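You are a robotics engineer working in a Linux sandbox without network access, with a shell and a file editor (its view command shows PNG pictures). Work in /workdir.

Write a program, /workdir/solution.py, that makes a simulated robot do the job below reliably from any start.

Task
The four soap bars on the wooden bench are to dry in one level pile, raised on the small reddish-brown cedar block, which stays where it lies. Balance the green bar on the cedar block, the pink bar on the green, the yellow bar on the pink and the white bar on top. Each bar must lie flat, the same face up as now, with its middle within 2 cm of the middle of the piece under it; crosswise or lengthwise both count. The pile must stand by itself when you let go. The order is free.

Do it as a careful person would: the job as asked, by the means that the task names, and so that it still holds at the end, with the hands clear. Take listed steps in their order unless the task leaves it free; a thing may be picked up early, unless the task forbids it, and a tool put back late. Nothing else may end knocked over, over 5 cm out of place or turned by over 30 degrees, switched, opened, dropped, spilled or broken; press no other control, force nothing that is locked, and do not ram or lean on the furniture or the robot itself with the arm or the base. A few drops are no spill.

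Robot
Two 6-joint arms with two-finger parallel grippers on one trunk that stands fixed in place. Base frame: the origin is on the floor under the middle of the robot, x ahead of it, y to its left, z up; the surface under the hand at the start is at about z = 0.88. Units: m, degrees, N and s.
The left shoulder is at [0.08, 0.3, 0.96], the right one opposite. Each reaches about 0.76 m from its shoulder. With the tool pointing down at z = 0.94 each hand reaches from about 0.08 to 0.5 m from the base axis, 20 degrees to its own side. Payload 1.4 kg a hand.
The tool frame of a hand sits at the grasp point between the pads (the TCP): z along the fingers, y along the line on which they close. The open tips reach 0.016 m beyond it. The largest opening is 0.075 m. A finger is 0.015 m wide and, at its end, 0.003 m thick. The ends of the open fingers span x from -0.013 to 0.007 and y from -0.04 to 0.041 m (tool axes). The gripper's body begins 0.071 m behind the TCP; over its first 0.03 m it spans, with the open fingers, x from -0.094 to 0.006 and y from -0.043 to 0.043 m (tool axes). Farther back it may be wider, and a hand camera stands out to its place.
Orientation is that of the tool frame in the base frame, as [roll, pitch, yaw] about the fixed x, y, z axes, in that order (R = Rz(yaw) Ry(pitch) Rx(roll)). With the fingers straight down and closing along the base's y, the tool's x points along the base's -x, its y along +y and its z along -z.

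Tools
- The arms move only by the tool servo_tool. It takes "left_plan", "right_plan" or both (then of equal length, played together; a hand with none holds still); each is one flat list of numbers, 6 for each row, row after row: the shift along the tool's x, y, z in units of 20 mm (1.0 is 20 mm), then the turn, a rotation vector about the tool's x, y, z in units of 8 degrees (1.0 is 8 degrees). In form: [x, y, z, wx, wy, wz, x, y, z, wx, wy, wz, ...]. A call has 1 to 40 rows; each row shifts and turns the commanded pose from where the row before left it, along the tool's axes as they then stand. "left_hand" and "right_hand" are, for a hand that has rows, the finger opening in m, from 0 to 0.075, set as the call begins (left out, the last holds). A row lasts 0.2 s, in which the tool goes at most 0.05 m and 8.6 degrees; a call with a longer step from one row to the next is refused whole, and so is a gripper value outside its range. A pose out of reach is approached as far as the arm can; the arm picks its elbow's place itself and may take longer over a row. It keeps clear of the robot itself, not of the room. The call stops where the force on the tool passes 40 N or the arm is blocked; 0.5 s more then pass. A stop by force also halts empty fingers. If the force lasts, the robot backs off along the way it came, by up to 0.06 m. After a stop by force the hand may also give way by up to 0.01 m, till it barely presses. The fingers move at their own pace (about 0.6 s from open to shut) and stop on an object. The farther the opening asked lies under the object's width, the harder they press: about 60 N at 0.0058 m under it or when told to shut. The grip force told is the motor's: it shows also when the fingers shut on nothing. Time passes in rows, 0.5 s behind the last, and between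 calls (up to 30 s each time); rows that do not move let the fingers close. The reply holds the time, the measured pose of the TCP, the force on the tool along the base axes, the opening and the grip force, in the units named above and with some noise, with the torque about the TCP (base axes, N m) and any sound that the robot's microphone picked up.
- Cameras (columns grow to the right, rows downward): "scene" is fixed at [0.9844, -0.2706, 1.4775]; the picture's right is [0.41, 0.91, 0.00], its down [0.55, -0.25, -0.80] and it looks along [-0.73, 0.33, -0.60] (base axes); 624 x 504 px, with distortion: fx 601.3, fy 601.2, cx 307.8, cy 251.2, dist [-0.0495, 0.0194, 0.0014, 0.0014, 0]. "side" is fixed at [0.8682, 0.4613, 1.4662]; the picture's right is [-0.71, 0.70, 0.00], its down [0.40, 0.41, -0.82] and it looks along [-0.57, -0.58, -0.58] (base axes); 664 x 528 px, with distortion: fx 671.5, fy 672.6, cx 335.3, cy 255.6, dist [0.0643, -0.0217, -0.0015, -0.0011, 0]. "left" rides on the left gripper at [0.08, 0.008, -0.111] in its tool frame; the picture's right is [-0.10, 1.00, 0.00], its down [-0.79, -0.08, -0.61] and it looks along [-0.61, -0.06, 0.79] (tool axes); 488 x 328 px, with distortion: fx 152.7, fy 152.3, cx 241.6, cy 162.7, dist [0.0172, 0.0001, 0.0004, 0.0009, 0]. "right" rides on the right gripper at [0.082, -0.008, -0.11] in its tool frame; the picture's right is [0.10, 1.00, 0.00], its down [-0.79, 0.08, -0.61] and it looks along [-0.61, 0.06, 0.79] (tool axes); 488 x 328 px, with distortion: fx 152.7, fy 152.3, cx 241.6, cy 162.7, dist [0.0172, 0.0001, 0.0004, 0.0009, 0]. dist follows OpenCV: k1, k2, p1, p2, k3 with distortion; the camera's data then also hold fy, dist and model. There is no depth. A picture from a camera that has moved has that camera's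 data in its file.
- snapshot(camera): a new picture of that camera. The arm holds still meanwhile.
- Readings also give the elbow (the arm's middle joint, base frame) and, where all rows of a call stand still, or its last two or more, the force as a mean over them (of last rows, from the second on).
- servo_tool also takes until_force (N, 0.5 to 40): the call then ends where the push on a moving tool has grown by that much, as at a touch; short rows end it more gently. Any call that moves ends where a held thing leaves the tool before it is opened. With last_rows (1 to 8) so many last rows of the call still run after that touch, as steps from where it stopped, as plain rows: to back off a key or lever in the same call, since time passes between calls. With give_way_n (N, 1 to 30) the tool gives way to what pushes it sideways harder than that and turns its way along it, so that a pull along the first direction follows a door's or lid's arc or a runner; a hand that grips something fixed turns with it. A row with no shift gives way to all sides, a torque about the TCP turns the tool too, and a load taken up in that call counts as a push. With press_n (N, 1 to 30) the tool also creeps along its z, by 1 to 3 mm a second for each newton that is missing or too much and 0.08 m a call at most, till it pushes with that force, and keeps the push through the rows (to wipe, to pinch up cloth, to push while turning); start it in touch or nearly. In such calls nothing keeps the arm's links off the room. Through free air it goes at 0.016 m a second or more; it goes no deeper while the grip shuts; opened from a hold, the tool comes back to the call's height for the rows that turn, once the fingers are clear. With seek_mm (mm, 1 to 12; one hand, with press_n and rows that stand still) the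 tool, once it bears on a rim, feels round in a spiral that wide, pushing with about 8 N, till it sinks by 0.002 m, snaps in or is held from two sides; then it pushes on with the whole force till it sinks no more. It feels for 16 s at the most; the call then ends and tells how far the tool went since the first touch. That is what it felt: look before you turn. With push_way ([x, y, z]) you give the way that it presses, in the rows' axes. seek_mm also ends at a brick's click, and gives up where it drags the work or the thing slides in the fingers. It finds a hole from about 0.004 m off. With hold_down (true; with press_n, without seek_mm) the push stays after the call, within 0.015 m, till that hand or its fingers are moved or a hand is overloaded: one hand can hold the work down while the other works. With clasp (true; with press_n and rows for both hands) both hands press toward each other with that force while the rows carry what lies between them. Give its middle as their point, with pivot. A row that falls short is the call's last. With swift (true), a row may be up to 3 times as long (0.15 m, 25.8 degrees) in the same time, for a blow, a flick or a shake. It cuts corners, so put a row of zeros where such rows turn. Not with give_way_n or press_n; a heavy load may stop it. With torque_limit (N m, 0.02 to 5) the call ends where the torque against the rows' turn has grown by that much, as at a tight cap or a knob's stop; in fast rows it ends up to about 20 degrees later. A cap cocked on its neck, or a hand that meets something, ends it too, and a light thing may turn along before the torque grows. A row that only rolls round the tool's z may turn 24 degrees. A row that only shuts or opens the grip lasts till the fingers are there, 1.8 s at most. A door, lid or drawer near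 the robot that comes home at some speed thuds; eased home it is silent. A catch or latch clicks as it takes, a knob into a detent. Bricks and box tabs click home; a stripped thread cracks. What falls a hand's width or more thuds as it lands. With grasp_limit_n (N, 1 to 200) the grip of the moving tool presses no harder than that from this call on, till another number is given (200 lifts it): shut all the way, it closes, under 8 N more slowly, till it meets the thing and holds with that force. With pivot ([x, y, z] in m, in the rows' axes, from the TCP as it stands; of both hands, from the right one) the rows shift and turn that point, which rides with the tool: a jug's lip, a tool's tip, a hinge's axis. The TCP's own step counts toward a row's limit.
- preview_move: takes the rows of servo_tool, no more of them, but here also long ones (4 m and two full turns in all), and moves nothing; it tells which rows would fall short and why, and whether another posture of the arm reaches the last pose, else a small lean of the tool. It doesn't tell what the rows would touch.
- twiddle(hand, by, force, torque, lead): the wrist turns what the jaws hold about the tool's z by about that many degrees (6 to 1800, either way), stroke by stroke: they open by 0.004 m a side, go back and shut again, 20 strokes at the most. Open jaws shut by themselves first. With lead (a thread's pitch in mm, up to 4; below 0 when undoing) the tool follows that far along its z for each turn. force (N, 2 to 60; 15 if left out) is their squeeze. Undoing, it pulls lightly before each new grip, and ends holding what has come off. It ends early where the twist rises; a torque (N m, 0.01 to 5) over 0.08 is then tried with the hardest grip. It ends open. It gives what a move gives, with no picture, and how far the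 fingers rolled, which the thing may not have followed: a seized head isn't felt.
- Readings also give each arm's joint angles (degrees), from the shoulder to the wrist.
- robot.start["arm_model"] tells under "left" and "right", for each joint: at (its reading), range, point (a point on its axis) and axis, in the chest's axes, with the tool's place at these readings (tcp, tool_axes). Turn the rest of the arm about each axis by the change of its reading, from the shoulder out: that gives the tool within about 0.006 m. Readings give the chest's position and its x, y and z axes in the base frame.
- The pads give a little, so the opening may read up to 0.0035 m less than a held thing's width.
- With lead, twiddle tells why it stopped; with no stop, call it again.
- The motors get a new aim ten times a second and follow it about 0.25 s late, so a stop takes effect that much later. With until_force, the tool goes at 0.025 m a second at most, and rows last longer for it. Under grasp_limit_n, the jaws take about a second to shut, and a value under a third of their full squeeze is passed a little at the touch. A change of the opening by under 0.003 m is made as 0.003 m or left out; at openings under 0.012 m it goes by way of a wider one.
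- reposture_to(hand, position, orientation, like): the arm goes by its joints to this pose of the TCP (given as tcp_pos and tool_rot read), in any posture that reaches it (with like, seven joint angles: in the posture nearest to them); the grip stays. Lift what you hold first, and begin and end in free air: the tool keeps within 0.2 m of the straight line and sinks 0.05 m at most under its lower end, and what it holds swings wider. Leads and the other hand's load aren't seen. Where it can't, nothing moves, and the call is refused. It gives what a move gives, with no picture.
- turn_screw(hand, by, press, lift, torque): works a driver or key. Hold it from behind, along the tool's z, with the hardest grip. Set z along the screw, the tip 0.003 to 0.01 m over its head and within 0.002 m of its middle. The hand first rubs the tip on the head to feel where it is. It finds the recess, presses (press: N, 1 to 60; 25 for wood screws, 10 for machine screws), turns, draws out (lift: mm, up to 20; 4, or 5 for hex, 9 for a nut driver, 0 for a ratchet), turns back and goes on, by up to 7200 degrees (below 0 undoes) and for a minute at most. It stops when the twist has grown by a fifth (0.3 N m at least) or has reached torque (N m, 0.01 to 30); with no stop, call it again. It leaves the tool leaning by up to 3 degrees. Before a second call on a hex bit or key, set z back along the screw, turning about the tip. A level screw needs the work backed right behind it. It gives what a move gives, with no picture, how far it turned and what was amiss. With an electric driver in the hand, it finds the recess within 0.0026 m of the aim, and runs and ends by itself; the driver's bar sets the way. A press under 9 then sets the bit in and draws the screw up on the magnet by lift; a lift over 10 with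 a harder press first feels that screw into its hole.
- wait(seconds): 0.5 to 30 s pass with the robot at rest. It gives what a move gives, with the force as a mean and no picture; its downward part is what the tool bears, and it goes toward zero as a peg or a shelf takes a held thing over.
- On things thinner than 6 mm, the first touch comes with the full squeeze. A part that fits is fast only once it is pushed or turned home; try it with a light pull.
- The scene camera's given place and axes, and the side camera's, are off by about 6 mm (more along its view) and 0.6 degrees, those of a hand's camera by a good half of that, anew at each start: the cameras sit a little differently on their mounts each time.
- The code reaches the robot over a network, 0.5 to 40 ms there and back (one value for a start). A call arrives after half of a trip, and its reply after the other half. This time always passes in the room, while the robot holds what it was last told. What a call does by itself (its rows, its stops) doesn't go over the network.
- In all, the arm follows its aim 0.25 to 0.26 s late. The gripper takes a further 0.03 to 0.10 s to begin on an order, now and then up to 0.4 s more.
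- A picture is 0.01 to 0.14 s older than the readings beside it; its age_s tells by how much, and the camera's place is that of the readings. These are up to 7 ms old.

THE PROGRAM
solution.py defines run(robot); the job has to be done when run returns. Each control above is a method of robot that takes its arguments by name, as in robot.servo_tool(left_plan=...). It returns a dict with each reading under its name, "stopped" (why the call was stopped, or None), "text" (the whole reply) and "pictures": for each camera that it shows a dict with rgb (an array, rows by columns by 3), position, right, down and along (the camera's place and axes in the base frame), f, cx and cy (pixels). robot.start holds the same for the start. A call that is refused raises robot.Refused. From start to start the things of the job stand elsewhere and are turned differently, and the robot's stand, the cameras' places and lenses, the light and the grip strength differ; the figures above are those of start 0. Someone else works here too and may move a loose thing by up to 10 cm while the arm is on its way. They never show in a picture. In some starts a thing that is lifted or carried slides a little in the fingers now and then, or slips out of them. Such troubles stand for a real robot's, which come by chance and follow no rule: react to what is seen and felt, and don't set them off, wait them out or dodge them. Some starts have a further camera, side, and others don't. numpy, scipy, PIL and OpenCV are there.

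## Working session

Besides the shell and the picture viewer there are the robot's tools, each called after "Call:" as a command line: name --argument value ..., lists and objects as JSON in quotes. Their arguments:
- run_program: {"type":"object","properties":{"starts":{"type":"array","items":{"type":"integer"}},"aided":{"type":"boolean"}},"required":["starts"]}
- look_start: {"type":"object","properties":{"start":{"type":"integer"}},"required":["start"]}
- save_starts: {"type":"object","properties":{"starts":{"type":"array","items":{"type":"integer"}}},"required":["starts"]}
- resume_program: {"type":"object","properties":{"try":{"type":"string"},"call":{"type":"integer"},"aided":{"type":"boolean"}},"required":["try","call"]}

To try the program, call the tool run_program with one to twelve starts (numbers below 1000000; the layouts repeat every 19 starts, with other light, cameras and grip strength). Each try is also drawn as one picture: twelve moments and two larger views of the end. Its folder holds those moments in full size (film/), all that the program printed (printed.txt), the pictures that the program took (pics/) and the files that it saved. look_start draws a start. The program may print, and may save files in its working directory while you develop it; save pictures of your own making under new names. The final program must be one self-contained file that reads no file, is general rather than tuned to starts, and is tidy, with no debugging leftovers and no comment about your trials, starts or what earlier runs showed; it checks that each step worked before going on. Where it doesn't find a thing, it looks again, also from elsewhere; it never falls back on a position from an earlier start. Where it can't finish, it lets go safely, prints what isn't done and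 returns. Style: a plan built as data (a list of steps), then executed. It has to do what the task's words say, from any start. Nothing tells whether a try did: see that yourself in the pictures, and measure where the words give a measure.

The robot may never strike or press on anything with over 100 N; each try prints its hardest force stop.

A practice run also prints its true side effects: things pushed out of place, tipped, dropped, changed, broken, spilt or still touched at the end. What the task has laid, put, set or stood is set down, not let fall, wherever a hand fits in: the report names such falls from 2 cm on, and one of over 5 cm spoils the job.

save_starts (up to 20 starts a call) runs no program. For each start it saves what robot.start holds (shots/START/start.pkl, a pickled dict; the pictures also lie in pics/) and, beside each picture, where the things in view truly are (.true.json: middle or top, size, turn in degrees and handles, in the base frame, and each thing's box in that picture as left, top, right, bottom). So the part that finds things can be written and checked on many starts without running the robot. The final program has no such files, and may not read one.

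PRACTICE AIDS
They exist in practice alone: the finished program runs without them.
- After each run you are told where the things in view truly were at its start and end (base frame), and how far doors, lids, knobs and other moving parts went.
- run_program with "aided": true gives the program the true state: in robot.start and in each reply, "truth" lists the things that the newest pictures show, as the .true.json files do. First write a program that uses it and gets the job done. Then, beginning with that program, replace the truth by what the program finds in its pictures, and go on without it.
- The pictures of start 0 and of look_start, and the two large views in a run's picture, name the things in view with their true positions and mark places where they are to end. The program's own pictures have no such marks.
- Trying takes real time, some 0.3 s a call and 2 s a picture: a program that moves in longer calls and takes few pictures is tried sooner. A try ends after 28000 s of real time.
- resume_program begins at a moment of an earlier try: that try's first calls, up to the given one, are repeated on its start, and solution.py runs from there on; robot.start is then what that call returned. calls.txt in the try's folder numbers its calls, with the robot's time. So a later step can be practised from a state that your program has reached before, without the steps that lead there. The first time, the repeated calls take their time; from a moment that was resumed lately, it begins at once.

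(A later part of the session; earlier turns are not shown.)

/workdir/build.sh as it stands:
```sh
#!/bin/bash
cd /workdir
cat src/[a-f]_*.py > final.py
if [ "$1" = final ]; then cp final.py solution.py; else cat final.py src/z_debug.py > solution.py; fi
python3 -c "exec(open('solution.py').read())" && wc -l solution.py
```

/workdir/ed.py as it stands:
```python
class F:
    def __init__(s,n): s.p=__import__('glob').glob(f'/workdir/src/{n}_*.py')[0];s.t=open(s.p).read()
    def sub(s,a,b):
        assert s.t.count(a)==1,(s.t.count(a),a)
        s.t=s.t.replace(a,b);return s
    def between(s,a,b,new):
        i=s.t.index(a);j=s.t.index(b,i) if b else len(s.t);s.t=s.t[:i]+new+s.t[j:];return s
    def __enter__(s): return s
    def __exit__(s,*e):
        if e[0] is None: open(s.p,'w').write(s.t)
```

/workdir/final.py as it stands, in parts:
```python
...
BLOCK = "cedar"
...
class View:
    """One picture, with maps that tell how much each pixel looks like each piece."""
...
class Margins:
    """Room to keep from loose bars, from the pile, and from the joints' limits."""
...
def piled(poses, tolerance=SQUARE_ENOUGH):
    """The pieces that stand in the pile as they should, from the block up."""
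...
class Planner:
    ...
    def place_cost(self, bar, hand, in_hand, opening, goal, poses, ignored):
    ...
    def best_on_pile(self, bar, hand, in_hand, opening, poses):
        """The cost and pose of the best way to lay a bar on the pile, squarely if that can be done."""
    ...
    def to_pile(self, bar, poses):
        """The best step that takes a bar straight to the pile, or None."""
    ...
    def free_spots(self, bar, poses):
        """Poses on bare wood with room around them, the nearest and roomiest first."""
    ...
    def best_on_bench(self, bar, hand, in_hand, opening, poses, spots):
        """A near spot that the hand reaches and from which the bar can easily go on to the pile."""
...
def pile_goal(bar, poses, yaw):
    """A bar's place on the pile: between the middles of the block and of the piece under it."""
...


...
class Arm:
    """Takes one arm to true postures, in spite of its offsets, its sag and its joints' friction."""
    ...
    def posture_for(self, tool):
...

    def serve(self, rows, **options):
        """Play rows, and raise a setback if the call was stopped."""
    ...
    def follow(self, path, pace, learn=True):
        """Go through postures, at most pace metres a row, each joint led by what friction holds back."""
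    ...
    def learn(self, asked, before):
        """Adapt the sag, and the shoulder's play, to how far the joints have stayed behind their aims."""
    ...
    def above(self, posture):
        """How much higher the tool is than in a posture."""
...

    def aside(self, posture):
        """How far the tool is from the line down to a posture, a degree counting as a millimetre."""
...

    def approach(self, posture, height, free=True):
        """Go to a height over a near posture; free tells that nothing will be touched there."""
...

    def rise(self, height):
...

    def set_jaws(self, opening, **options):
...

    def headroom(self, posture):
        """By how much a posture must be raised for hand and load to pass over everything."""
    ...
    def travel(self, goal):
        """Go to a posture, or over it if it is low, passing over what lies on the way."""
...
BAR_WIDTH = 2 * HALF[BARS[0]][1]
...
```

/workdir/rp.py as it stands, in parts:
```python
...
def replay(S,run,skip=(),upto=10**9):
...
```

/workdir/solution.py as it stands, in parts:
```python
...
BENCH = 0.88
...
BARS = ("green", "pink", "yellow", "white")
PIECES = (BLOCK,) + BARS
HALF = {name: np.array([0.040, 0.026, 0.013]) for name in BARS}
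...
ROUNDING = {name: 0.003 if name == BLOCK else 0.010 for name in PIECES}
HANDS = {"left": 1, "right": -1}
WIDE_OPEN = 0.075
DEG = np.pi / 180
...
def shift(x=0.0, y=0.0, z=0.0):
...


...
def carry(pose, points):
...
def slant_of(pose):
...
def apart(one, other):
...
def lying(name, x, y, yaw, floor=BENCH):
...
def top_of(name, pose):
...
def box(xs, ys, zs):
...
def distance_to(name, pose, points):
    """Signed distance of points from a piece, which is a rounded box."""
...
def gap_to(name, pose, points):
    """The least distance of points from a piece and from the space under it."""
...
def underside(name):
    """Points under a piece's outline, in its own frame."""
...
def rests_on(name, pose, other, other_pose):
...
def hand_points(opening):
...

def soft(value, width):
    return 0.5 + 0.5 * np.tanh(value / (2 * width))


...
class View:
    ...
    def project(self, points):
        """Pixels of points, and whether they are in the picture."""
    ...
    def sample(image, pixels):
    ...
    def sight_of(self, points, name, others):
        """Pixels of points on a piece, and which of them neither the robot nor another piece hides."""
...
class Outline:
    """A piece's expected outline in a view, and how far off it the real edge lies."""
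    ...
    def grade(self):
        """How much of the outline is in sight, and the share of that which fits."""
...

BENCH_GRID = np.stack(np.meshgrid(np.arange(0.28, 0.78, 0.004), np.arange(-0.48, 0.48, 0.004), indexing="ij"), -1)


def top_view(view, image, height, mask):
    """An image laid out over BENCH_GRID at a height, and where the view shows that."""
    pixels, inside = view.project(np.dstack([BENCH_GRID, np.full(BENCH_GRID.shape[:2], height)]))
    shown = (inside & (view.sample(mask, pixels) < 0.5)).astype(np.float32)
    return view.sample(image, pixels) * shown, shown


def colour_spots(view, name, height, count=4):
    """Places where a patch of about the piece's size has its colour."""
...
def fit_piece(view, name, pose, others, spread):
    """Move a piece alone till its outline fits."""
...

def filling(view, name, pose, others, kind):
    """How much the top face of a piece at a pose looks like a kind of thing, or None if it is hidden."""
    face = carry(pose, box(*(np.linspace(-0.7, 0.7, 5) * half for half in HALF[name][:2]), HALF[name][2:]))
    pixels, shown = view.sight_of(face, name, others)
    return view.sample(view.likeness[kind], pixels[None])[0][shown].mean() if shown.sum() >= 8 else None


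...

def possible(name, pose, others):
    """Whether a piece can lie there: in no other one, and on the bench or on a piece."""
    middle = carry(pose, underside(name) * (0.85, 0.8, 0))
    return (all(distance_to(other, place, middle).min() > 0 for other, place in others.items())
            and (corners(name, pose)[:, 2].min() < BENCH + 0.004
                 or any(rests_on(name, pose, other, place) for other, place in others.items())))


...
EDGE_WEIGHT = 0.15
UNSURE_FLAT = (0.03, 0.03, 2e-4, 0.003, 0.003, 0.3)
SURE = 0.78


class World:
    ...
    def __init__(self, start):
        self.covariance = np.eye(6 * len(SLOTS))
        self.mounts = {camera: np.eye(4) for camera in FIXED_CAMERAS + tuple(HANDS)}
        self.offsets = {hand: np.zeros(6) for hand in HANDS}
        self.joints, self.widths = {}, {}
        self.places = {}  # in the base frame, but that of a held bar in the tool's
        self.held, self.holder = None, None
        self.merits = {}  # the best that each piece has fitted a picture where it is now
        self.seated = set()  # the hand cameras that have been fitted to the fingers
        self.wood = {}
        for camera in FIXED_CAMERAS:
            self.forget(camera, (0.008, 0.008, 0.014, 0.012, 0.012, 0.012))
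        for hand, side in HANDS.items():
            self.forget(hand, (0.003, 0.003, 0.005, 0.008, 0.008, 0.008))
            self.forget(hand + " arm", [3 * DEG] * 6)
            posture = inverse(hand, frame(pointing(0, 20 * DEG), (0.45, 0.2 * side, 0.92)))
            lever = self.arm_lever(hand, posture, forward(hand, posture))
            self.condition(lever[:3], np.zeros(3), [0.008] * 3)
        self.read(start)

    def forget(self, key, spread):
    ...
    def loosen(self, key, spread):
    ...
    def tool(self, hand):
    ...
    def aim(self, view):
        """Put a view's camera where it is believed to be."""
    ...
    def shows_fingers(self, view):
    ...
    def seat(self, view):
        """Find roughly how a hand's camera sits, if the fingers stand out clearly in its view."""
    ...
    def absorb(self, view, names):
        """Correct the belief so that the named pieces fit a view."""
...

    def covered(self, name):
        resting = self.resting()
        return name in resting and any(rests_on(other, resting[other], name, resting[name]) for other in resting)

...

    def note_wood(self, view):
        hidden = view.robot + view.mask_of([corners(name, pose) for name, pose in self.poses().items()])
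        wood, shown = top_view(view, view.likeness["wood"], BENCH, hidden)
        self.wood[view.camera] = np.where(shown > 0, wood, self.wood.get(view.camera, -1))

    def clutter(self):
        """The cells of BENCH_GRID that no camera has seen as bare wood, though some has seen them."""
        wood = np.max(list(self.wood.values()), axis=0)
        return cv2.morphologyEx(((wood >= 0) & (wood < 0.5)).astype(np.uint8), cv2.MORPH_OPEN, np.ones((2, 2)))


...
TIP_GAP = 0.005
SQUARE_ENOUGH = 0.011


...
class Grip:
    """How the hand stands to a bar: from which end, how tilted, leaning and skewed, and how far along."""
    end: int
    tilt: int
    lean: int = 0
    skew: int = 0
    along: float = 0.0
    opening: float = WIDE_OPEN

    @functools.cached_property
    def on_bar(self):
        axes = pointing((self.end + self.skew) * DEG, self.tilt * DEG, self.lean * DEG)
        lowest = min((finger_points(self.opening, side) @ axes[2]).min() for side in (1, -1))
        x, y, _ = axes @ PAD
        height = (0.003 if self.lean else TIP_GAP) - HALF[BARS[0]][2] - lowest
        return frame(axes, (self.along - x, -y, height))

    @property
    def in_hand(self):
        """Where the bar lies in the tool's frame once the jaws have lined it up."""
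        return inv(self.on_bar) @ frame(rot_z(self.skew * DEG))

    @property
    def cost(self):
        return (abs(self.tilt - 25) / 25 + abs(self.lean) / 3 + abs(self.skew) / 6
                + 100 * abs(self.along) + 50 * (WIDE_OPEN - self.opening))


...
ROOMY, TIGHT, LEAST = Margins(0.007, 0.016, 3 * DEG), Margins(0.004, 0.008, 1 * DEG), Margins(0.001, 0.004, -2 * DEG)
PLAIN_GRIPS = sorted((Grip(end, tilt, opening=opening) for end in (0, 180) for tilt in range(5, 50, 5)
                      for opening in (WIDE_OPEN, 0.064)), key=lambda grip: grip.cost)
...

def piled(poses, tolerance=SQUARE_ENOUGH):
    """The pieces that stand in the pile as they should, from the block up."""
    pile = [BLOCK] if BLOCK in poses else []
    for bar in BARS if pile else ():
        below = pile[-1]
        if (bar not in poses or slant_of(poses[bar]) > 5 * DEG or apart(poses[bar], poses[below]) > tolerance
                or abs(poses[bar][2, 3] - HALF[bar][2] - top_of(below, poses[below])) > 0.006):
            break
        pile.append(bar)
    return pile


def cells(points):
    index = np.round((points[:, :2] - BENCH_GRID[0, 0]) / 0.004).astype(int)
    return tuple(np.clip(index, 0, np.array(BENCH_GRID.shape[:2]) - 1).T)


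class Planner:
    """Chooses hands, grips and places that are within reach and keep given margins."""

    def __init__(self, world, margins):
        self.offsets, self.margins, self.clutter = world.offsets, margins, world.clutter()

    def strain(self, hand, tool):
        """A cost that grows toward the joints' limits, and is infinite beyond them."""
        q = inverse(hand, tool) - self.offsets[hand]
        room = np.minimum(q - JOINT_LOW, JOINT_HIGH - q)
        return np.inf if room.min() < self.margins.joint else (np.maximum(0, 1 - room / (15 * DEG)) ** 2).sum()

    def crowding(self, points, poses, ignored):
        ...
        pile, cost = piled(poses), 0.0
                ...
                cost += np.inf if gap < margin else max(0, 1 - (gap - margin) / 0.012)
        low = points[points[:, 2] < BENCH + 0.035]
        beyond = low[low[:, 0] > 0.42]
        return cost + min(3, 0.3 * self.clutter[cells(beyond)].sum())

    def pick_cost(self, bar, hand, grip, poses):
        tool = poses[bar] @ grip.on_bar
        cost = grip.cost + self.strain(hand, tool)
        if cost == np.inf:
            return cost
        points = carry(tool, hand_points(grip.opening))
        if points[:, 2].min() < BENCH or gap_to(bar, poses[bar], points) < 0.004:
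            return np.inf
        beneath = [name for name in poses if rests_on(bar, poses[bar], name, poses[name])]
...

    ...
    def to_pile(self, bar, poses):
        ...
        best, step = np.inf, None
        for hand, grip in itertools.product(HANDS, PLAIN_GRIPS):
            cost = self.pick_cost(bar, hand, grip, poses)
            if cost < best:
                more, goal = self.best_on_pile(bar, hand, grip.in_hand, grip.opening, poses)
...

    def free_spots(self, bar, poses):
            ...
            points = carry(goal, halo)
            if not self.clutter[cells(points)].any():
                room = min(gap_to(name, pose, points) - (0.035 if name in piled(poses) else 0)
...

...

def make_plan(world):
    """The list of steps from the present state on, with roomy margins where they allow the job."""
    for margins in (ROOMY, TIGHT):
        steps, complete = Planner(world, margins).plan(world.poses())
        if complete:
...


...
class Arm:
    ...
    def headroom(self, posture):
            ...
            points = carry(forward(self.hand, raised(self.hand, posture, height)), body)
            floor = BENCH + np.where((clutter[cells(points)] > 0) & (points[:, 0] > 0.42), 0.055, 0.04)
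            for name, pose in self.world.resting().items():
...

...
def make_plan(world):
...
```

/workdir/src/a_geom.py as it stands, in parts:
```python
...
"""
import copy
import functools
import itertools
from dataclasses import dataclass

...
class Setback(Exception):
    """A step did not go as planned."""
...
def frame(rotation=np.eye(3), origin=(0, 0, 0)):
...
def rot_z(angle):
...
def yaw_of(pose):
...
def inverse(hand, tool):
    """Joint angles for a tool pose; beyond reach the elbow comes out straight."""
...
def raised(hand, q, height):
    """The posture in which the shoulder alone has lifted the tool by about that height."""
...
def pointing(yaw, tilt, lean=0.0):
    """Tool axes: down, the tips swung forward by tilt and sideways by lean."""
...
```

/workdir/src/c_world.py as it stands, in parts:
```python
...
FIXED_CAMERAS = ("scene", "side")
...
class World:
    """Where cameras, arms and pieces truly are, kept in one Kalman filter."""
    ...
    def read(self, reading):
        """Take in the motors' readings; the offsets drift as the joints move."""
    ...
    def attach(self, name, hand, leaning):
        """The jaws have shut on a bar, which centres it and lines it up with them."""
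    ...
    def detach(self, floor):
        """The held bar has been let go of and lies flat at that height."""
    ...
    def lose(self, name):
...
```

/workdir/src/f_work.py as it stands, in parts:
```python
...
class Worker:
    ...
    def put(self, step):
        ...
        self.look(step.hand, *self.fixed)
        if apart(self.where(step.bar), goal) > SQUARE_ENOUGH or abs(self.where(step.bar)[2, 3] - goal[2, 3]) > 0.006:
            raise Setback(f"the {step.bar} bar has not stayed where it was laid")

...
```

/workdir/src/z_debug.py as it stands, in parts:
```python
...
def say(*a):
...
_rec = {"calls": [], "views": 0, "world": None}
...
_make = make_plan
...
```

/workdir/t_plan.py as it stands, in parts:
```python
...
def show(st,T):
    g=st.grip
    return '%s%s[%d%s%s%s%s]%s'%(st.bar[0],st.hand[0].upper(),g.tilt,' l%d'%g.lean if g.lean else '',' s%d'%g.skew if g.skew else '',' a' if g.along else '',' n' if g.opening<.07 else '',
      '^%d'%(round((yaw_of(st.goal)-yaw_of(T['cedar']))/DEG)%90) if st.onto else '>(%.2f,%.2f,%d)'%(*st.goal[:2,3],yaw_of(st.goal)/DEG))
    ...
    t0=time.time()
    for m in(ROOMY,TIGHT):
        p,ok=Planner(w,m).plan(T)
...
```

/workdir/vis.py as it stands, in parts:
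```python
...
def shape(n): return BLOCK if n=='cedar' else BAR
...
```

```bash
cd /workdir && cp -r src src_v2 && cp solution.py sol_v2.py && python3 - <<'E'
from ed import F
with F('b') as b:
    b.between('def filling(view','def possible(','''def filling(view, name, pose, others):
    """How much of a piece's top face has the piece's colour; all of it if the face is hidden."""
    face = carry(pose, box(*(np.linspace(-0.7, 0.7, 5) * half for half in HALF[name][:2]), HALF[name][2:]))
    pixels, shown = view.sight_of(face, name, others)
    return view.sample(view.likeness[name], pixels[None])[0][shown].mean() if shown.sum() >= 8 else 1.0


def merit(view, name, pose, others):
    """How well a pose explains the picture: the edges fit, and the colour fills it and ends there."""
    outline = Outline(view, name, pose, others)
    sight, fit = outline.grade()
    if sight < 0.45:
        return 0.0
    around = view.project((outline.points + outline.normals * 4 * outline.scale[:, None])[outline.open])[0]
    spill = view.sample(view.likeness[name], around[None]).mean() * (0.9 if name in BARS[:3] else 0.4)
    return fit * min(1, filling(view, name, pose, others) / 0.7) * (1 - spill) * (0.8 + 0.2 * sight)


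''')
    b.between('def possible(',None,'''def lowest_of(name, pose):
    return pose[2, 3] - np.abs(pose[2, :3]) @ (HALF[name] - ROUNDING[name]) - ROUNDING[name]


def possible(name, pose, others):
    """Whether a piece can lie there: in no other one, and flat on the bench or borne by a piece."""
    middle, bottom = carry(pose, underside(name) * (0.85, 0.8, 0)), carry(pose, underside(name))
    if any(distance_to(other, place, middle).min() < 0 for other, place in others.items()):
        return False
    if slant_of(pose) < 5 * DEG and lowest_of(name, pose) < BENCH + 0.004:
        return True
    return any(gap_to(other, place, bottom) < 0.006 for other, place in others.items())


def leaning(view, name, pose, others):
    """The best fit near a pose of a piece that touches the bench but need not lie flat."""
    for _ in range(2):
        pose = fit_piece(view, name, pose, others, (0.02, 0.02, 0.005, 0.3, 0.3, 0.4))
        ray = pose[:3, 3] - view.pose[:3, 3]
        pose = shift(*ray * (BENCH - lowest_of(name, pose)) / min(ray[2], -0.02)) @ pose
    return pose


def candidates(view, name, others):
    """Poses that fit patches of a piece's colour: flat on the bench, flat on another piece, or leaning."""
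    seeds = [(x, y, BENCH) for x, y in colour_spots(view, name, BENCH + HALF[name][2])]
    for other, place in others.items() if name in BARS else ():
        seed = (*place[:2, 3], top_of(other, place))
        if filling(view, name, lying(name, *seed[:2], 0, seed[2]), {}) > 0.3:
            seeds.append(seed)
    for x, y, floor in seeds:
        fits = [fit_piece(view, name, lying(name, x, y, yaw, floor), others, SLIDING) for yaw in np.arange(4) * 45 * DEG]
        best = max(fits, key=lambda pose: merit(view, name, pose, others))
        yield best
        if name in BARS and floor == BENCH and any(apart(best, place) < 0.08 for place in others.values()):
            tipped = leaning(view, name, best, others)
            if 8 * DEG < slant_of(tipped) < 45 * DEG and merit(view, name, best, others) < SURE:
                yield tipped
''')
    b.sub('''def soft(value, width):''','''SEEN, FAIR, SURE = 0.3, 0.55, 0.78  # merits of a fit to a picture
SLIDING = (0.03, 0.03, 1e-5, 1e-4, 1e-4, 1)  # how freely a piece that lies flat may be fitted


def soft(value, width):''')
with F('c') as c:
    c.sub('''UNSURE_FLAT = (0.03, 0.03, 2e-4, 0.003, 0.003, 0.3)
SURE = 0.78
''','''UNSURE_FLAT, UNSURE_LEANING = (0.03, 0.03, 2e-4, 0.003, 0.003, 0.3), (0.03, 0.03, 0.006, 0.1, 0.1, 0.3)
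''')
    c.sub('''        self.wood = {}
''','''        self.wood = {}  # for each camera, how much each cell of BENCH_GRID last looked like bare wood
        self.fixtures = np.zeros(BENCH_GRID.shape[:2])  # the cells that other things took up at first
''')
    c.between('    def covered(self, name):','    def note_wood(','''    def load_on(self, name):
        resting = self.resting()
        return [other for other in resting if name in resting and rests_on(other, resting[other], name, resting[name])]

    def trusted(self, name, level):
        """Whether a piece, or one that it bears, has fitted a picture that well where it is now."""
        return self.merits.get(name, 0) >= level or any(self.trusted(other, level) for other in self.load_on(name))

    def doubt(self, name):
        """Have a piece, and those under it, be sought and confirmed anew."""
        if name in self.resting():
            self.merits[name] = 0.0
        for other in self.resting():
            if name in self.load_on(other):
                self.doubt(other)

    def judge(self, view):
        """The merit of each piece that a view shows well enough to tell."""
        poses, merits = self.poses(), {}
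        for name, pose in poses.items():
            large = view.focal[0] * HALF[name][0] / norm(pose[:3, 3] - view.pose[:3, 3]) > 16
            if large and not self.load_on(name) and Outline(view, name, pose, poses).open.mean() > 0.5:
                merits[name] = merit(view, name, pose, poses)
        return merits

    def needed(self, name, present):
        """The merit that another pose must have to replace the believed one, whose merit in a view is present."""
        if name not in self.places:
            return FAIR
        if self.trusted(name, SURE):
            return np.inf if present is None else max(SURE, present + 0.4)
        return SURE if self.load_on(name) else max(FAIR, self.merits[name] + 0.1, (present or 0) + 0.2)

    def seek(self, view, name, needed):
        """The best pose of a piece in a view if it has the needed merit; on a fixture it must fit all but perfectly."""
        others = {other: pose for other, pose in self.resting().items() if other != name}
        options = list(candidates(view, name, others))
        if name in self.places:
            options.append(fit_piece(view, name, self.places[name], others, SLIDING))
        found = None
        for pose in options:
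            score = merit(view, name, pose, self.poses())
            on_fixture = self.fixtures[cells(carry(pose, underside(name)))].mean() > 0.4
            if score > max(needed, 0.9 * on_fixture) and possible(name, pose, others):
                needed, found = score, pose
        return found

    def follow_slide(self, view):
        """Refit the held bar to a view from its own hand, if it has slid in the fingers."""
        self.aim(view)
        name, poses = self.held, self.poses()
        pose = fit_piece(view, name, poses[name], poses, (0.015, 0.001, 0.01, 0.05, 0.4, 0.03))
        if merit(view, name, pose, poses) > max(0.4, merit(view, name, poses[name], poses) + 0.2):
            self.places[name] = inv(self.tool(self.holder)) @ pose
            self.loosen(name, (0.004, 0.001, 0.004, 0.03, 0.08, 0.03))

    def see(self, view):
        """Take in a picture, and tell the merits in it.  Pieces that do not fit it are sought anew."""
        if self.shows_fingers(view) and view.camera not in self.seated:
            self.seat(view)
        for name in self.resting():
            self.loosen(name, (1e-4, 1e-4, 0, 0, 0, 0.002))
        if self.held:
            self.loosen(self.held, (5e-4, 1e-4, 5e-4, 0.2 * DEG, 0.7 * DEG, 0.2 * DEG))
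        if view.camera == self.holder:
            self.follow_slide(view)
        trial = copy.deepcopy(self)
        trial.absorb(view, list(self.places))
        merits = trial.judge(view)
        needs = {name: self.needed(name, merits.get(name)) for name in PIECES if name != self.held}
        needs = {name: needed for name, needed in needs.items() if needed < 0.95}
        if needs:
            trial = copy.deepcopy(self)
            trial.absorb(view, [name for name in self.places if name not in needs])
        for name, needed in needs.items():
            pose = trial.seek(view, name, needed)
            if pose is not None:
                self.places[name], trial.places[name], self.merits[name] = pose, pose, 0.0
                self.forget(name, UNSURE_FLAT if slant_of(pose) < 5 * DEG else UNSURE_LEANING)
        self.absorb(view, list(self.places))
        merits = self.judge(view)
        for name, score in merits.items():
            self.merits[name] = max(self.merits[name], score)
        self.note_wood(view)
        return merits

''')
with F('d') as d:
    d.between('def cells(points):','class Planner:','')
    d.sub('''how tilted, leaning and skewed, and how far along."""''','''how tilted, leaning and skewed, how far behind its middle."""''')
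    d.sub('    along: float = 0.0','    back: float = 0.0')
    d.sub('(self.along - x, -y, height)','(-self.back * np.cos(self.end * DEG) - x, -y, height)')
    d.sub('+ 100 * abs(self.along)','+ 40 * abs(self.back)')
    d.between('PLAIN_GRIPS = ','SPOTS = ','''PLAIN_GRIPS = sorted((Grip(*choice) for choice in itertools.product(
    (0, 180), range(5, 55, 5), (0,), (0,), (0, 0.009, 0.017), (WIDE_OPEN, 0.064))), key=lambda grip: grip.cost)
ALL_GRIPS = sorted((Grip(*choice) for choice in itertools.product(
    (0, 180), (-15, 0, 15, 25, 35, 45), (0, -5, 5, -10, 10, -15, 15), (0, -8, 8, -15, 15, -22, 22),
    (0, -0.012, 0.015), (WIDE_OPEN, 0.064))), key=lambda grip: grip.cost)
''')
    d.sub('''    def __init__(self, world, margins):
        self.offsets, self.margins, self.clutter = world.offsets, margins, world.clutter()
''','''    def __init__(self, world, margins, failed=()):
        self.offsets, self.margins, self.failed = world.offsets, margins, failed
        self.clearance = 0.004 * cv2.distanceTransform(1 - world.clutter(), cv2.DIST_L2, 3)
''')
    d.sub('''        return np.inf if room.min() < self.margins.joint else (np.maximum(0, 1 - room / (15 * DEG)) ** 2).sum()''',
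          '''        return np.inf if room.min() < self.margins.joint else 2 * (np.maximum(0, 1 - room / EASY_ROOM) ** 2).sum()''')
    d.sub('SQUARE_ENOUGH = 0.011\n','CENTRED = 0.011\nEASY_ROOM = np.array([15, 15, 35, 15, 15, 15]) * DEG\n')
    d.sub('tolerance=SQUARE_ENOUGH','tolerance=CENTRED')
    d.sub('''        low = points[points[:, 2] < BENCH + 0.035]
        beyond = low[low[:, 0] > 0.42]
        return cost + min(3, 0.3 * self.clutter[cells(beyond)].sum())
''','''        low = points[(points[:, 2] < BENCH + 0.035) & (points[:, 0] > PAST_EDGE)]
        return cost + 4 * max(0, 1 - self.clearance[cells(low)].min(initial=1) / 0.012)
''')
    d.sub('''        cost = grip.cost + self.strain(hand, tool)
        if cost == np.inf:
            return cost
        points = carry(tool, hand_points(grip.opening))
        if points[:, 2].min() < BENCH or''','''        cost = grip.cost + self.strain(hand, tool)
        if cost == np.inf:
            return cost
        cost += sum(0.7 + (step.grip.tilt == grip.tilt) for step in self.failed if (step.bar, step.hand) == (bar, hand))
        points = carry(tool, hand_points(grip.opening))
        if points[:, 2].min() < BENCH or''')
    d.sub('if not self.clutter[cells(points)].any():','if self.clearance[cells(points)].all():')
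    d.sub('''        for hand, grip in itertools.product(HANDS, PLAIN_GRIPS):
            cost = self.pick_cost(bar, hand, grip, poses)
''','''        for grip, hand in itertools.product(PLAIN_GRIPS, HANDS):
            cost = self.pick_cost(bar, hand, grip, poses) if grip.cost < best else np.inf
''')
    d.sub('def make_plan(world):','def make_plan(world, failed):')
    d.sub('Planner(world, margins).plan','Planner(world, margins, failed).plan')
with F('b') as b:
    b.sub('''def top_view(view''','''def cells(points):
    index = np.round((points[:, :2] - BENCH_GRID[0, 0]) / 0.004).astype(int)
    return tuple(np.clip(index, 0, np.array(BENCH_GRID.shape[:2]) - 1).T)


def top_view(view''')
    b.sub('''indexing="ij"), -1)
''','''indexing="ij"), -1)
PAST_EDGE = 0.42  # beyond this x, what is not wood is a thing on the bench and not the floor
''')
with F('e') as e:
    e.sub('(points[:, 0] > 0.42)','(points[:, 0] > PAST_EDGE)')
with F('c') as c:
    c.sub('''    def clutter(self):''','''    def note_fixtures(self):
        self.fixtures = self.clutter() * (BENCH_GRID[..., 0] > PAST_EDGE)

    def clutter(self):''')
E
sed -i 's/SQUARE_ENOUGH/CENTRED/' src/f_work.py; sed -i "s/' a' if g.along else ''/' b%d'%(g.back*1e3) if g.back else ''/" t_plan.py; python3 t_plan.py $(seq 0 18)
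```

```text
0 R True 0.0s gR[30]^0 pL[25]^0 yR[25]^0 wL[45 b17 n]^0
1 R True 0.9s pL[25 n]>(0.45,0.06,90) gR[50]^45 pL[35]^45 yL[50]^45 wL[40]^45
2 R True 0.3s yR[25]>(0.42,-0.18,165) gR[25]^0 pL[50]^0 yR[25]^0 wR[25]^0
3 R True 0.4s pL[35 s8]>(0.54,0.18,180) gR[40]^0 pL[25]^0 yR[45]^0 wL[30]^0
4 R True 0.1s gR[35]^0 pL[45]^0 yR[40]^0 wR[45]^0
5 R True 0.1s gR[30]^0 pL[35]^0 yR[40]^0 wL[45]^0
6 R True 0.1s gR[25]^0 pL[50]^0 yR[25]^0 wR[50]^0
7 R True 0.4s wL[45 s8]>(0.54,0.09,180) gR[40]^0 pL[30]^0 yR[25]^0 wL[35]^0
8 R True 0.6s pL[45 l5 s15]>(0.54,0.21,180) gR[40]^0 pL[30]^0 yR[45]^0 wR[50]^0
9 R True 0.9s pL[25 l5]>(0.51,0.21,90) gR[50 n]^0 pL[35]^0 yL[40]^0 wL[45]^0
10 R True 0.8s pL[45 s8]>(0.51,0.21,90) gR[35]^0 pL[40]^0 yR[40]^0 wL[45]^0
11 R True 0.1s gR[40 b9]^0 pL[45]^0 yR[50]^0 wL[50]^0
12 R True 0.8s pL[45 s8]>(0.54,0.24,150) gR[40]^0 pL[45]^0 yR[45]^0 wL[50]^0
13 R True 0.3s pL[45 s15]>(0.54,0.15,135) gR[25]^0 pL[25]^0 yR[30 b9]^0 wL[25]^0
14 R True 0.1s gR[40]^0 pL[45]^0 yR[45]^0 wL[50]^0
15 R True 0.1s gR[50 b17]^0 pL[35]^0 yL[50]^0 wL[40]^0
16 R True 0.2s gR[50]^0 pL[50]^0 yL[50]^0 wL[50]^0
17 R True 0.5s wL[45 s15 b-12]>(0.42,0.27,90) gR[40]^0 pL[25]^0 yL[25]^0 wL[25]^0
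18 R True 0.0s gR[25]^0 pL[50]^0 yL[25]^0 wL[25]^0
```

```bash
cd /workdir && python3 - <<'E'
from ed import F
with F('d') as d:
    d.sub('''        return (abs(self.tilt - 25) / 25 + abs(self.lean) / 3 + abs(self.skew) / 6''','''        return (abs(self.tilt - 25) / 25 + max(0, self.tilt - 40) / 14 + abs(self.lean) / 3 + abs(self.skew) / 6''')
    d.between('''    """Room to keep from loose bars''','PLAIN_GRIPS = ','''    """Room to keep from loose bars, from the pile and from the joints' limits; the turns allowed on the pile."""
    bar: float
    pile: float
    joint: float
    turns: range


ROOMY = Margins(0.007, 0.016, 3 * DEG, range(0, 360, 90))
TIGHT = Margins(0.004, 0.008, 1 * DEG, range(0, 360, 90))
ASKEW = Margins(0.004, 0.008, 1 * DEG, range(0, 360, 15))
LEAST = Margins(0.001, 0.004, -2 * DEG, range(0, 360, 15))
''')
    d.between('''        """The cost and pose of the best way to lay a bar on the pile''','    def to_pile(','''        """The cost and pose of the best way to lay a bar on the pile."""
        below = list(PIECES[:PIECES.index(bar)])
        goals = [pile_goal(bar, poses, yaw_of(poses[below[-1]]) + turn * DEG) for turn in self.margins.turns]
        costs = [self.place_cost(bar, hand, in_hand, opening, goal, poses, below) + 3 * (turn % 90 > 0)
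                 for goal, turn in zip(goals, self.margins.turns)]
        return min(costs), goals[int(np.argmin(costs))] if min(costs) < np.inf else None

''')
    d.sub('for margins in (ROOMY, TIGHT):','for margins in (ROOMY, TIGHT, ASKEW):')
with F('e') as e:
    e.between('''    def serve(self, rows''','    def follow(','''    def serve(self, rows, **options):
        """Play rows, and raise a setback if the call was refused or stopped."""
        plan = [float(value) for row in rows for value in row]
        try:
            reply = self.robot.servo_tool(**{self.hand + "_plan": plan, self.hand + "_hand": self.opening}, **options)
        except self.robot.Refused as refusal:
            self.aim = self.world.joints[self.hand]
            raise Setback(f"a move of the {self.hand} arm was refused ({refusal})")
        self.world.read(reply)
        if reply["stopped"] or "out of reach" in reply["text"]:
            self.aim, self.way = self.world.joints[self.hand], np.zeros(6)
        self.check_load()
        if reply["stopped"]:
            raise Setback(f"the {self.hand} arm was {reply['stopped']}")

    def check_load(self):
        """Raise a setback if the jaws no longer stand at the width of the bar that they should hold."""
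        bar = self.world.held
        if self.world.holder == self.hand and self.opening == 0 and self.world.widths[self.hand] < BAR_WIDTH - 0.008:
            self.world.lose(bar)
            raise Slip(f"the {bar} bar has slipped out")

''')
with F('a') as a:
    a.sub('''    """A step did not go as planned."""
''','''    """A step did not go as planned."""


class Slip(Setback):
    """A bar has left the fingers."""
''')
    a.sub('WIDE_OPEN = 0.075\n','BAR_WIDTH, WIDE_OPEN = 2 * HALF[BARS[0]][1], 0.075\n')
E
cat > src/f_work.py <<'E'


# ---------------------------------------------------------------- the job

GRIP_FORCE = 30
PARKED = np.array([40, -15, 112, 66, 0, 0]) * DEG
# Places to look from: x, y toward the hand's own side, and the hand's yaw and tilt.
LOOKOUTS = ((0.42, 0.14, -25, 15), (0.36, 0.28, 0, 10), (0.50, 0.05, -20, 30), (0.36, 0.05, -50, 10),
            (0.52, 0.28, 0, 30))
MOST_PLANS, MOST_FAILURES = 20, 8


class Worker:
    """Looks at the bench and carries out the steps of a plan."""

    def __init__(self, robot):
        self.robot, self.world = robot, World(robot.start)
        self.arms = {hand: Arm(robot, self.world, hand) for hand in HANDS}
        self.fixed = [camera for camera in FIXED_CAMERAS if camera in robot.start["pictures"]]
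        self.parked = set()
        self.step = None  # the step that was begun last
        self.failed = []  # the steps that went wrong other than by a slip
        self.sightings = {}  # the best merit of each piece since the hand last set out

    def look(self, *cameras):
        for camera in cameras:
            view = View(camera, self.robot.snapshot(camera=camera)["pictures"][camera])
            for name, score in self.world.see(view).items():
                self.sightings[name] = max(score, self.sightings.get(name, 0))

    def park(self, hand):
        if hand not in self.parked:
            self.arms[hand].travel(PARKED * (HANDS[hand], 1, 1, 1, 1, 1))
            self.parked.add(hand)

    def use(self, hand):
        """The arm of that hand, with the other one out of its way."""
        for other in HANDS.keys() - {hand}:
            self.park(other)
        self.parked.discard(hand)
        return self.arms[hand]

    def look_from(self, hand, lookout):
        x, y, yaw, tilt = lookout
        arm, side = self.use(hand), HANDS[hand]
        arm.travel(arm.posture_for(frame(pointing(side * yaw * DEG, tilt * DEG), (x, side * y, BENCH + 0.14))))
        self.look(hand)

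    def get_ready(self):
        """Lift the hands over the bench, and get to know the cameras, the arms and the pieces."""
        for camera in self.fixed:
            self.world.see(View(camera, self.robot.start["pictures"][camera]))
        for hand, arm in self.arms.items():
            arm.follow([arm.posture_for(shift(-0.02, 0, 0.1) @ self.world.tool(hand))], 0.025)
            self.park(hand)
        self.look(*self.fixed)
        for hand in HANDS:
            self.look_from(hand, LOOKOUTS[0])

    def unsure(self, level):
        return [name for name in PIECES if not self.world.trusted(name, level)]

    def survey(self):
        """With the hands out of the way, see where every piece is; if need be from one lookout after another."""
        for hand in HANDS:
            self.park(hand)
        for _ in range(3):
            self.sightings = {}
            self.look(*self.fixed)
            for name, score in self.sightings.items():
                if score < SEEN:
                    self.world.doubt(name)
            if not self.unsure(SURE):
                break
        for count, (lookout, hand) in enumerate(itertools.product(LOOKOUTS, HANDS)):
            if self.unsure(SURE if count < 2 else FAIR):
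                self.look_from(hand, lookout)
        if self.unsure(SEEN):
            raise Setback("not found: " + ", ".join(self.unsure(SEEN)))
        if self.step is None:
            self.world.note_fixtures()

    def grasp_posture(self, step):
        """The posture for a step's grip, if that still suits the bar as it now lies."""
        pose = self.world.pose(step.bar)
        if pose[:3, 0] @ step.start[:3, 0] < 0:
            pose = pose @ frame(rot_z(np.pi))
        poses = {**self.world.poses(), step.bar: pose}
        if (apart(pose, step.start) > 0.025 or pose[:3, 0] @ step.start[:3, 0] < np.cos(20 * DEG)
                or Planner(self.world, LEAST).pick_cost(step.bar, step.hand, step.grip, poses) == np.inf):
            raise Setback(f"the {step.bar} bar does not lie as planned")
        return inverse(step.hand, pose @ step.grip.on_bar)

    def hover_to_take(self, step):
        """Bring the open hand over a bar, and line it up by sight."""
        arm = self.use(step.hand)
        arm.opening = step.grip.opening
        arm.travel(raised(step.hand, self.grasp_posture(step), 0.055))
        self.world.loosen(step.bar, (0.002, 0.002, 0, 0, 0, 2 * DEG))
        self.sightings = {}
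        self.look(step.hand, *self.fixed)
        for height in (0.034, 0.030, 0.027, 0.027):
            arm.approach(self.grasp_posture(step), height)
            self.look(step.hand)
            if self.sightings.get(step.bar, 0) > SEEN and arm.aside(self.grasp_posture(step)) < 0.003:
                return
        if self.sightings.get(step.bar, 0) <= SEEN:
            raise Setback(f"the {step.bar} bar is not to be seen under the hand")
        if arm.aside(self.grasp_posture(step)) > 0.005:
            raise Setback(f"the hand did not get over the {step.bar} bar")

    def take(self, step):
        """Lower the fingers round a bar, shut them on it and lift it."""
        arm, world = self.arms[step.hand], self.world
        arm.approach(self.grasp_posture(step), 0.001, free=False)
        for last in (False, False, True):
            self.look(step.hand)
            posture = self.grasp_posture(step)
            height = arm.above(posture)
            if last or height > 0.013 or -0.003 < height < 0.0025 and arm.aside(posture) < 0.004:
                break
            arm.learn(np.zeros(6), arm.way)
            arm.approach(posture, 0, free=False)
        if height > 0.006 or arm.aside(posture) > 0.007:
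            raise Setback(f"the fingers did not get round the {step.bar} bar")
        arm.set_jaws(0.0, grasp_limit_n=GRIP_FORCE)
        if abs(world.widths[step.hand] - BAR_WIDTH) > 0.006:
            raise Setback(f"the fingers did not shut on the {step.bar} bar")
        world.attach(step.bar, step.hand, step.grip.lean != 0)
        self.look(step.hand)
        arm.rise(0.042)
        self.look_at_load()

    def look_at_load(self, *cameras):
        """See anew how the bar lies in the fingers."""
        self.world.loosen(self.world.held, (0.001, 0, 0.001, 0, 1.5 * DEG, 0))
        self.look(self.world.holder, *cameras)

    def goal_for(self, step, goal):
        """The goal brought up to date; another one if the bar's place in the fingers rules it out."""
        poses, hold = self.world.poses(), (step.bar, step.hand, self.world.places[step.bar], step.grip.opening)
        below = list(PIECES[:PIECES.index(step.bar)]) if step.onto else []
        if step.onto:
            if piled(self.world.resting(), 0.015) != below:
                raise Setback("the pile is not as it was")
            goal = pile_goal(step.bar, poses, yaw_of(goal))
        for option in (goal, goal @ frame(rot_z(np.pi))):
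            if Planner(self.world, LEAST).place_cost(*hold, option, poses, below) < np.inf:
                return option
        planner = Planner(self.world, TIGHT if step.onto and len(self.failed) < 2 else ASKEW)
        goal = (planner.best_on_pile(*hold, poses)[1] if step.onto
                else planner.best_on_bench(*hold, poses, planner.free_spots(step.bar, poses)))
        if goal is None:
            raise Setback(f"the {step.bar} bar cannot be set down as it is held")
        return goal

    def posture_to_put(self, step, goal):
        return inverse(step.hand, goal @ inv(self.world.places[step.bar]))

    def hover_to_put(self, step):
        """Carry the held bar over its goal, line it up by sight, and tell that goal."""
        arm, goal = self.arms[step.hand], self.goal_for(step, step.goal)
        arm.travel(raised(step.hand, self.posture_to_put(step, goal), 0.025))
        self.sightings = {}
        self.look_at_load(*self.fixed)
        for height in (0.014, 0.010, 0.007, 0.007, 0.007, None):
            goal = self.goal_for(step, goal)
            posture = self.posture_to_put(step, goal)
            if height is None or arm.aside(posture) < 0.002 and arm.above(posture) < 0.018:
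                break
            if arm.aside(posture) > 0.02:
                arm.travel(raised(step.hand, posture, 0.025))
            else:
                arm.approach(posture, height)
            self.look_at_load()
        if self.sightings.get(step.onto, 1) < 0.2:
            raise Setback(f"the {step.onto} piece is not to be seen under the {step.bar} bar")
        if arm.aside(posture) > 0.006:
            raise Setback(f"the {step.bar} bar did not get over its place")
        return goal

    def put(self, step):
        """Lower the held bar onto its goal till it rests, let go, and see that it stays there."""
        arm, world, goal = self.arms[step.hand], self.world, self.hover_to_put(step)
        height = arm.above(self.posture_to_put(step, goal))
        for depth in (0.002, 0.004, 0.006):
            arm.approach(self.posture_to_put(step, goal), -depth, free=False)
            self.look_at_load()
            before, height = height, arm.above(self.posture_to_put(step, goal))
            if height < 0.001 or height > before - 0.001:
                break
        if height > 0.006:
            raise Setback(f"the {step.bar} bar did not get down to its place")
        arm.set_jaws(step.grip.opening)
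        world.detach(lowest_of(step.bar, goal))
        arm.rise(0.05)
        self.sightings = {}
        self.look(step.hand, *self.fixed)
        if self.sightings.get(step.bar, 1) < 0.2 or norm(world.pose(step.bar)[:3, 3] - goal[:3, 3]) > CENTRED:
            raise Setback(f"the {step.bar} bar has not stayed where it was laid")

    def free_hands(self):
        """Lay a bar that is still held back on the bench, open the fingers, and lift the hands clear."""
        if self.world.held:
            start = self.step.start
            self.put(replace(self.step, goal=lying(self.step.bar, *start[:2, 3], yaw_of(start)), onto=None))
        for hand in HANDS.keys() - self.parked:
            arm = self.arms[hand]
            if arm.opening == 0:
                arm.set_jaws(0.068)
            arm.rise(arm.headroom(self.world.posture(hand)) + 0.01)
            arm.opening = WIDE_OPEN

    def let_go(self):
        """The last resort: lower a bar that is still held onto whatever is under it, let go, and withdraw."""
        world = self.world
        with contextlib.suppress(Setback):
            if world.held:
                arm, pose = self.arms[world.holder], world.pose(world.held)
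                floor = max([BENCH] + [top_of(name, place) for name, place in world.resting().items()
                                       if apart(place, pose) < 0.06])
                arm.rise(floor - lowest_of(world.held, pose) - 0.003)
        with contextlib.suppress(Setback):
            if world.held:
                self.arms[world.holder].set_jaws(0.068)
                world.lose(world.held)
            self.free_hands()
            for hand in HANDS:
                self.park(hand)

    def carry_out(self, plan):
        for self.step in plan:
            try:
                self.hover_to_take(self.step)
                self.take(self.step)
                self.put(self.step)
            except Slip:
                raise
            except Setback:
                self.failed.append(self.step)
                self.world.doubt(self.step.bar)
                raise

    def build(self):
        """Plan and work, and plan anew after each setback, till the pile stands or nothing more can be done."""
        with contextlib.suppress(Setback):
            self.get_ready()
        for _ in range(MOST_PLANS):
            try:
                self.free_hands()
                self.survey()
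                plan = make_plan(self.world, self.failed)
                if not plan or len(self.failed) >= MOST_FAILURES:
                    return
                self.carry_out(plan)
            except Setback as setback:
                print(f"Setback: {setback}.")


def run(robot):
    worker = Worker(robot)
    try:
        worker.build()
    finally:
        worker.let_go()
    standing = [name for name in piled(worker.world.resting(), 0.02) if worker.world.trusted(name, SEEN)]
    undone = [bar for bar in BARS if bar not in standing]
    print("Not on the pile: " + ", ".join(undone) + "." if undone else "The four bars stand on the block.")
E
sed -i 's/^import copy/import contextlib\nimport copy/; s/from dataclasses import dataclass/from dataclasses import dataclass, replace/' src/a_geom.py
python3 - <<'E'
from ed import F
with F('z') as z:
    z.sub('"detach", "loosen", "lose")','"detach", "loosen", "lose", "doubt", "note_fixtures")')
    z.sub('("get_ready", "take", "put", "free_hands", "look_from")','("get_ready", "hover_to_take", "put", "free_hands", "look_from", "survey", "take")')
    z.sub('''say("#%d" % len(_rec["calls"]), name.upper(), *[(x.bar, x.hand, x.grip, x.onto) if''','''say("#%d" % len(_rec["calls"]), name.upper(), *[(x.bar, x.hand, tuple(vars(x.grip).values())[:6], x.onto) if''')
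    z.sub('''def make_plan(world):
    p = _make(world);''','''def make_plan(world, failed):
    p = _make(world, failed);''')
    z.sub('''elif n not in old or norm(old[n][:3, 3] - self.pose(n)[:3, 3]) > .006:''','''elif n not in old or n != self.held and norm(old[n][:3, 3] - self.pose(n)[:3, 3]) > .006:''')
E
./build.sh; sed -i 's/for m in(ROOMY,TIGHT)/for m in(ROOMY,TIGHT,ASKEW)/' t_plan.py; python3 t_plan.py $(seq 0 18)
```

```text
1560 solution.py
0 R True 0.0s gR[30]^0 pL[25]^0 yR[25]^0 wL[45 b17 n]^0
1 R True 3.3s gR[25]>(0.42,0.06,-75) pL[25 n]>(0.51,0.21,-165) gL[35]^0 pL[35]^0 yL[45]^0 wL[40]^0
2 R True 0.3s yR[25]>(0.42,-0.18,165) gR[25]^0 pL[45]^0 yR[25]^0 wR[25]^0
3 R True 0.3s pL[35 s8]>(0.54,0.18,180) gR[40]^0 pL[25]^0 yR[45]^0 wL[30]^0
4 R True 0.0s gR[35]^0 pL[40]^0 yR[40]^0 wR[40]^0
5 R True 0.1s gR[30]^0 pL[35]^0 yR[40]^0 wL[45]^0
6 R True 0.0s gR[25]^0 pL[50]^0 yR[25]^0 wR[50]^0
7 R True 0.4s wL[45 s8]>(0.54,0.09,180) gR[40]^0 pL[30]^0 yR[25]^0 wL[35]^0
8 R True 0.5s pL[45 l5 s15]>(0.54,0.21,180) gR[40]^0 pL[30]^0 yR[45]^0 wR[50]^0
9 R True 0.5s pL[25 l5]>(0.51,0.21,90) gL[45 n]^0 pL[35]^0 yL[40]^0 wL[40]^0
10 R True 0.6s pL[35 s15]>(0.51,0.21,90) gR[35]^0 pL[40]^0 yR[40]^0 wL[45]^0
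11 R True 0.1s gR[40 b9]^0 pL[40]^0 yR[45]^0 wL[45]^0
12 R True 0.5s pL[45 s8]>(0.54,0.24,150) gR[40]^0 pL[40]^0 yR[40]^0 wL[50]^0
13 R True 0.3s pL[45 s15]>(0.54,0.15,135) gR[25]^0 pL[25]^0 yR[30 b9]^0 wL[25]^0
14 R True 0.1s gR[40]^0 pL[40]^0 yR[40]^0 wL[45]^0
15 R True 0.1s gR[50 b17]^0 pL[35]^0 yL[45]^0 wL[40]^0
16 R True 0.1s gR[50]^0 pL[45]^0 yL[50]^0 wL[50]^0
17 R True 0.4s wL[45 s15 b-12]>(0.42,0.27,90) gR[40]^0 pL[25]^0 yL[25]^0 wL[25]^0
18 R True 0.0s gR[25]^0 pL[50]^0 yL[25]^0 wL[25]^0
```

```bash
cd /workdir && cat > t_rp.py <<'E'
import sys,rp,final as S,numpy as np,time
from multiprocessing import Pool
np.set_printoptions(precision=0,suppress=True,linewidth=200)
skip=('side',) if sys.argv[1]=='noside' else ()
def one(run):
    out=[];t0=time.process_time();f=S.World.forget;ev=[]
    def g(self,k,s):
        if k in S.PIECES: ev.append(k)
        f(self,k,s)
    S.World.forget=g
    for i,w,v in rp.replay(S,run,skip):
        old=w.poses();ev.clear();m=w.see(v)
        if i==6: w.note_fixtures();out.append('[%s]'%' '.join('%.2f'%w.merits.get(n,-1) for n in S.PIECES))
        if i>2:
            for n in ev: out.append('%d%s:%s%s%.2f'%(i,v.camera[:2],n[0],'(new)' if n not in old else '(%.0f)'%(1e3*S.norm(old[n][:3,3]-w.pose(n)[:3,3])),m.get(n,-1))+('T%.0f'%(S.slant_of(w.pose(n))/S.DEG) if S.slant_of(w.pose(n))>.05 else ''))
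    S.World.forget=f
    P=w.poses();c=P['cedar'][:3,3]
    return '%s %.0fs '%(run.split('start')[1],time.process_time()-t0)+' '.join(out)+' | '+' '.join(str((P[n][:3,3]-c)[:2]*1e3) for n in S.BARS if n in P)
if __name__=='__main__':
    import cv2;cv2.setNumThreads(1)
    with Pool(2) as p:
        for s in p.imap(one,sys.argv[2:]): print(s,flush=True)
E
export OMP_NUM_THREADS=1 OPENBLAS_NUM_THREADS=1; time python3 t_rp.py all runs/010_* runs/011_*
```

```text
1 29s [0.79 1.00 1.00 1.00 1.00] 38sc:g(new)0.97 82sc:g(9)0.95 89sc:p(new)0.97 | [6. 1.] [5. 1.] [3. 1.] [1. 1.]
2 18s [0.95 1.00 1.00 1.00 1.00] | [0. 1.] [ 1. -1.] [ 0. -0.] [ 2. -1.]
3 19s [0.87 1.00 1.00 1.00 1.00] 9le:p(4)0.97 | [ 1. -0.] [ 1. -1.] [0. 0.] [-0.  0.]
4 16s 5le:w(339)1.00 [0.83 1.00 1.00 1.00 1.00] 10ri:g(2)0.97 | [-0.  1.] [0. 1.] [1. 1.] [2. 0.]
5 16s [0.00 1.00 1.00 1.00 1.00] 6ri:c(5)-1.00 7ri:c(4)-1.00 | [1. 0.] [ 1. -1.] [ 2. -1.] [ 2. -1.]
6 19s [0.91 1.00 1.00 1.00 1.00] 25sc:p(new)1.00 | [-0.  1.] [1. 1.] [1. 1.] [2. 0.]
10 17s [0.99 1.00 1.00 1.00 1.00] | [-1.  1.] [0. 0.] [0. 1.] [ 2. -1.]
11 18s [0.93 1.00 1.00 1.00 0.97] | [4. 0.] [ 2. -0.] [1. 4.] [1. 1.]
12 33s [0.87 1.00 1.00 1.00 1.00] | [0. 1.] [ 1. -1.] [-0. -2.] [-92. 151.]
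13 22s [1.00 1.00 1.00 1.00 1.00] 54sc:y(new)1.00 | [2. 0.] [ 1. -1.] [1. 1.] [ 2. -0.]
14 14s [0.88 1.00 1.00 1.00 1.00] | [ 1. -1.] [ 2. -1.] [ 1. -1.] [ 1. -1.]
15 16s [0.98 1.00 1.00 1.00 1.00] | [ 1. -1.] [ 3. -1.] [ 3. -1.] [ 1. -2.]
16 32s [0.91 1.00 1.00 1.00 0.98] 57sc:w(new)0.89 104sc:w(new)0.93 138le:y(4)0.85 | [0. 3.] [ 3. -0.] [ 6. -3.] [ 6. -2.]
17 15s [0.86 1.00 1.00 1.00 1.00] | [-0. -0.] [-1. -1.] [-0. -1.] [ 1. -1.]
18 15s [0.96 1.00 1.00 1.00 1.00] | [ 1. -0.] [-0.  1.] [ 1. -0.] [ 2. -1.]
7 15s [0.98 1.00 1.00 1.00 1.00] | [1. 1.] [0. 0.] [-0. -0.] [-0.  1.]
8 18s [0.96 1.00 1.00 1.00 1.00] | [ 1. -1.] [ 1. -1.] [ 1. -1.] [1. 1.]
9 21s [0.87 1.00 1.00 1.00 1.00] 42le:g(3)0.92 67sc:w(new)0.87 | [0. 0.] [-0. -0.] [ 2. -0.] [ 0. -0.]
real	3m7.815s
user	5m51.431s
sys	0m3.426s
```

```bash
cd /workdir && python3 - <<'E'
from ed import F
with F('b') as b:
    b.sub('''    def metres_per_pixel(''','''    def resolves(self, name, pose):
        """Whether a piece there is large enough in the picture to be told from other things."""
        return self.focal[0] * HALF[name][0] / norm(pose[:3, 3] - self.pose[:3, 3]) > 15

    def metres_per_pixel(''')
with F('c') as c:
    c.sub('''            large = view.focal[0] * HALF[name][0] / norm(pose[:3, 3] - view.pose[:3, 3]) > 16
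            if large and not self.load_on(name) and Outline(view, name, pose, poses).open.mean() > 0.5:
''','''            if (view.resolves(name, pose) and not self.load_on(name)
                    and Outline(view, name, pose, poses).open.mean() > 0.5):
''')
    c.sub('''if score > max(needed, 0.9 * on_fixture) and possible(name, pose, others):''','''if score > max(needed, 0.9 * on_fixture) and view.resolves(name, pose) and possible(name, pose, others):''')
    c.sub('''self.merits[name] = pose, pose, 0.0''','''self.merits[name] = pose, pose, needed - 0.1''')
with F('z') as z:
    z.sub('''_run = run
def run(robot):
    try:
''','''_rng = np.random.default_rng()
def _fake_move(worker, name):
    w = worker.world; true = w.places[name]
    for _ in range(200):
        d, a = _rng.uniform(.012, .1), _rng.uniform(0, 7)
        p = shift(d * np.cos(a), d * np.sin(a)) @ true @ frame(rot_z(_rng.uniform(-.4, .4)))
        if .4 < p[0, 3] < .59 and all(gap_to(o, q, carry(p, underside(name))) > .02 for o, q in w.places.items() if o != name):
            yield p, d
_hover = Worker.hover_to_take
def hover(self, step):
    if step.onto and _rec.get("move") in (step.bar, BLOCK):
        name = _rec.pop("move"); true = self.world.places[name]
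        for p, d in _fake_move(self, name):
            new = Planner(self.world, ROOMY).to_pile(step.bar, {**self.world.poses(), name: p})
            if new:
                self.world.places[name] = p; say("FAKE MOVE", name, round(d * 1e3)); print("fake move", name, round(d * 1e3))
                for k, v in vars(new).items(): object.__setattr__(step, k, v)
                break
    _hover(self, step)
Worker.hover_to_take = hover
_run = run
def run(robot):
    if FAKE: _rec["move"] = str(_rng.choice(PIECES + ("white", BLOCK)))
    if NOSIDE: robot.start["pictures"].pop("side", None)
    try:
''')
    z.sub('_log = []\n','_log = []\nFAKE, NOSIDE = 1, 1\n')
E
./build.sh; ls runs/003_start19/pics | head -8; ls runs/003_start38/pics | head -8
```

```text
1587 solution.py
000_left.json
000_left.png
000_right.json
000_right.png
000_scene.json
000_scene.png
000_side.json
000_side.png
000_left.json
000_left.png
000_right.json
000_right.png
000_scene.json
000_scene.png
000_side.json
000_side.png
```

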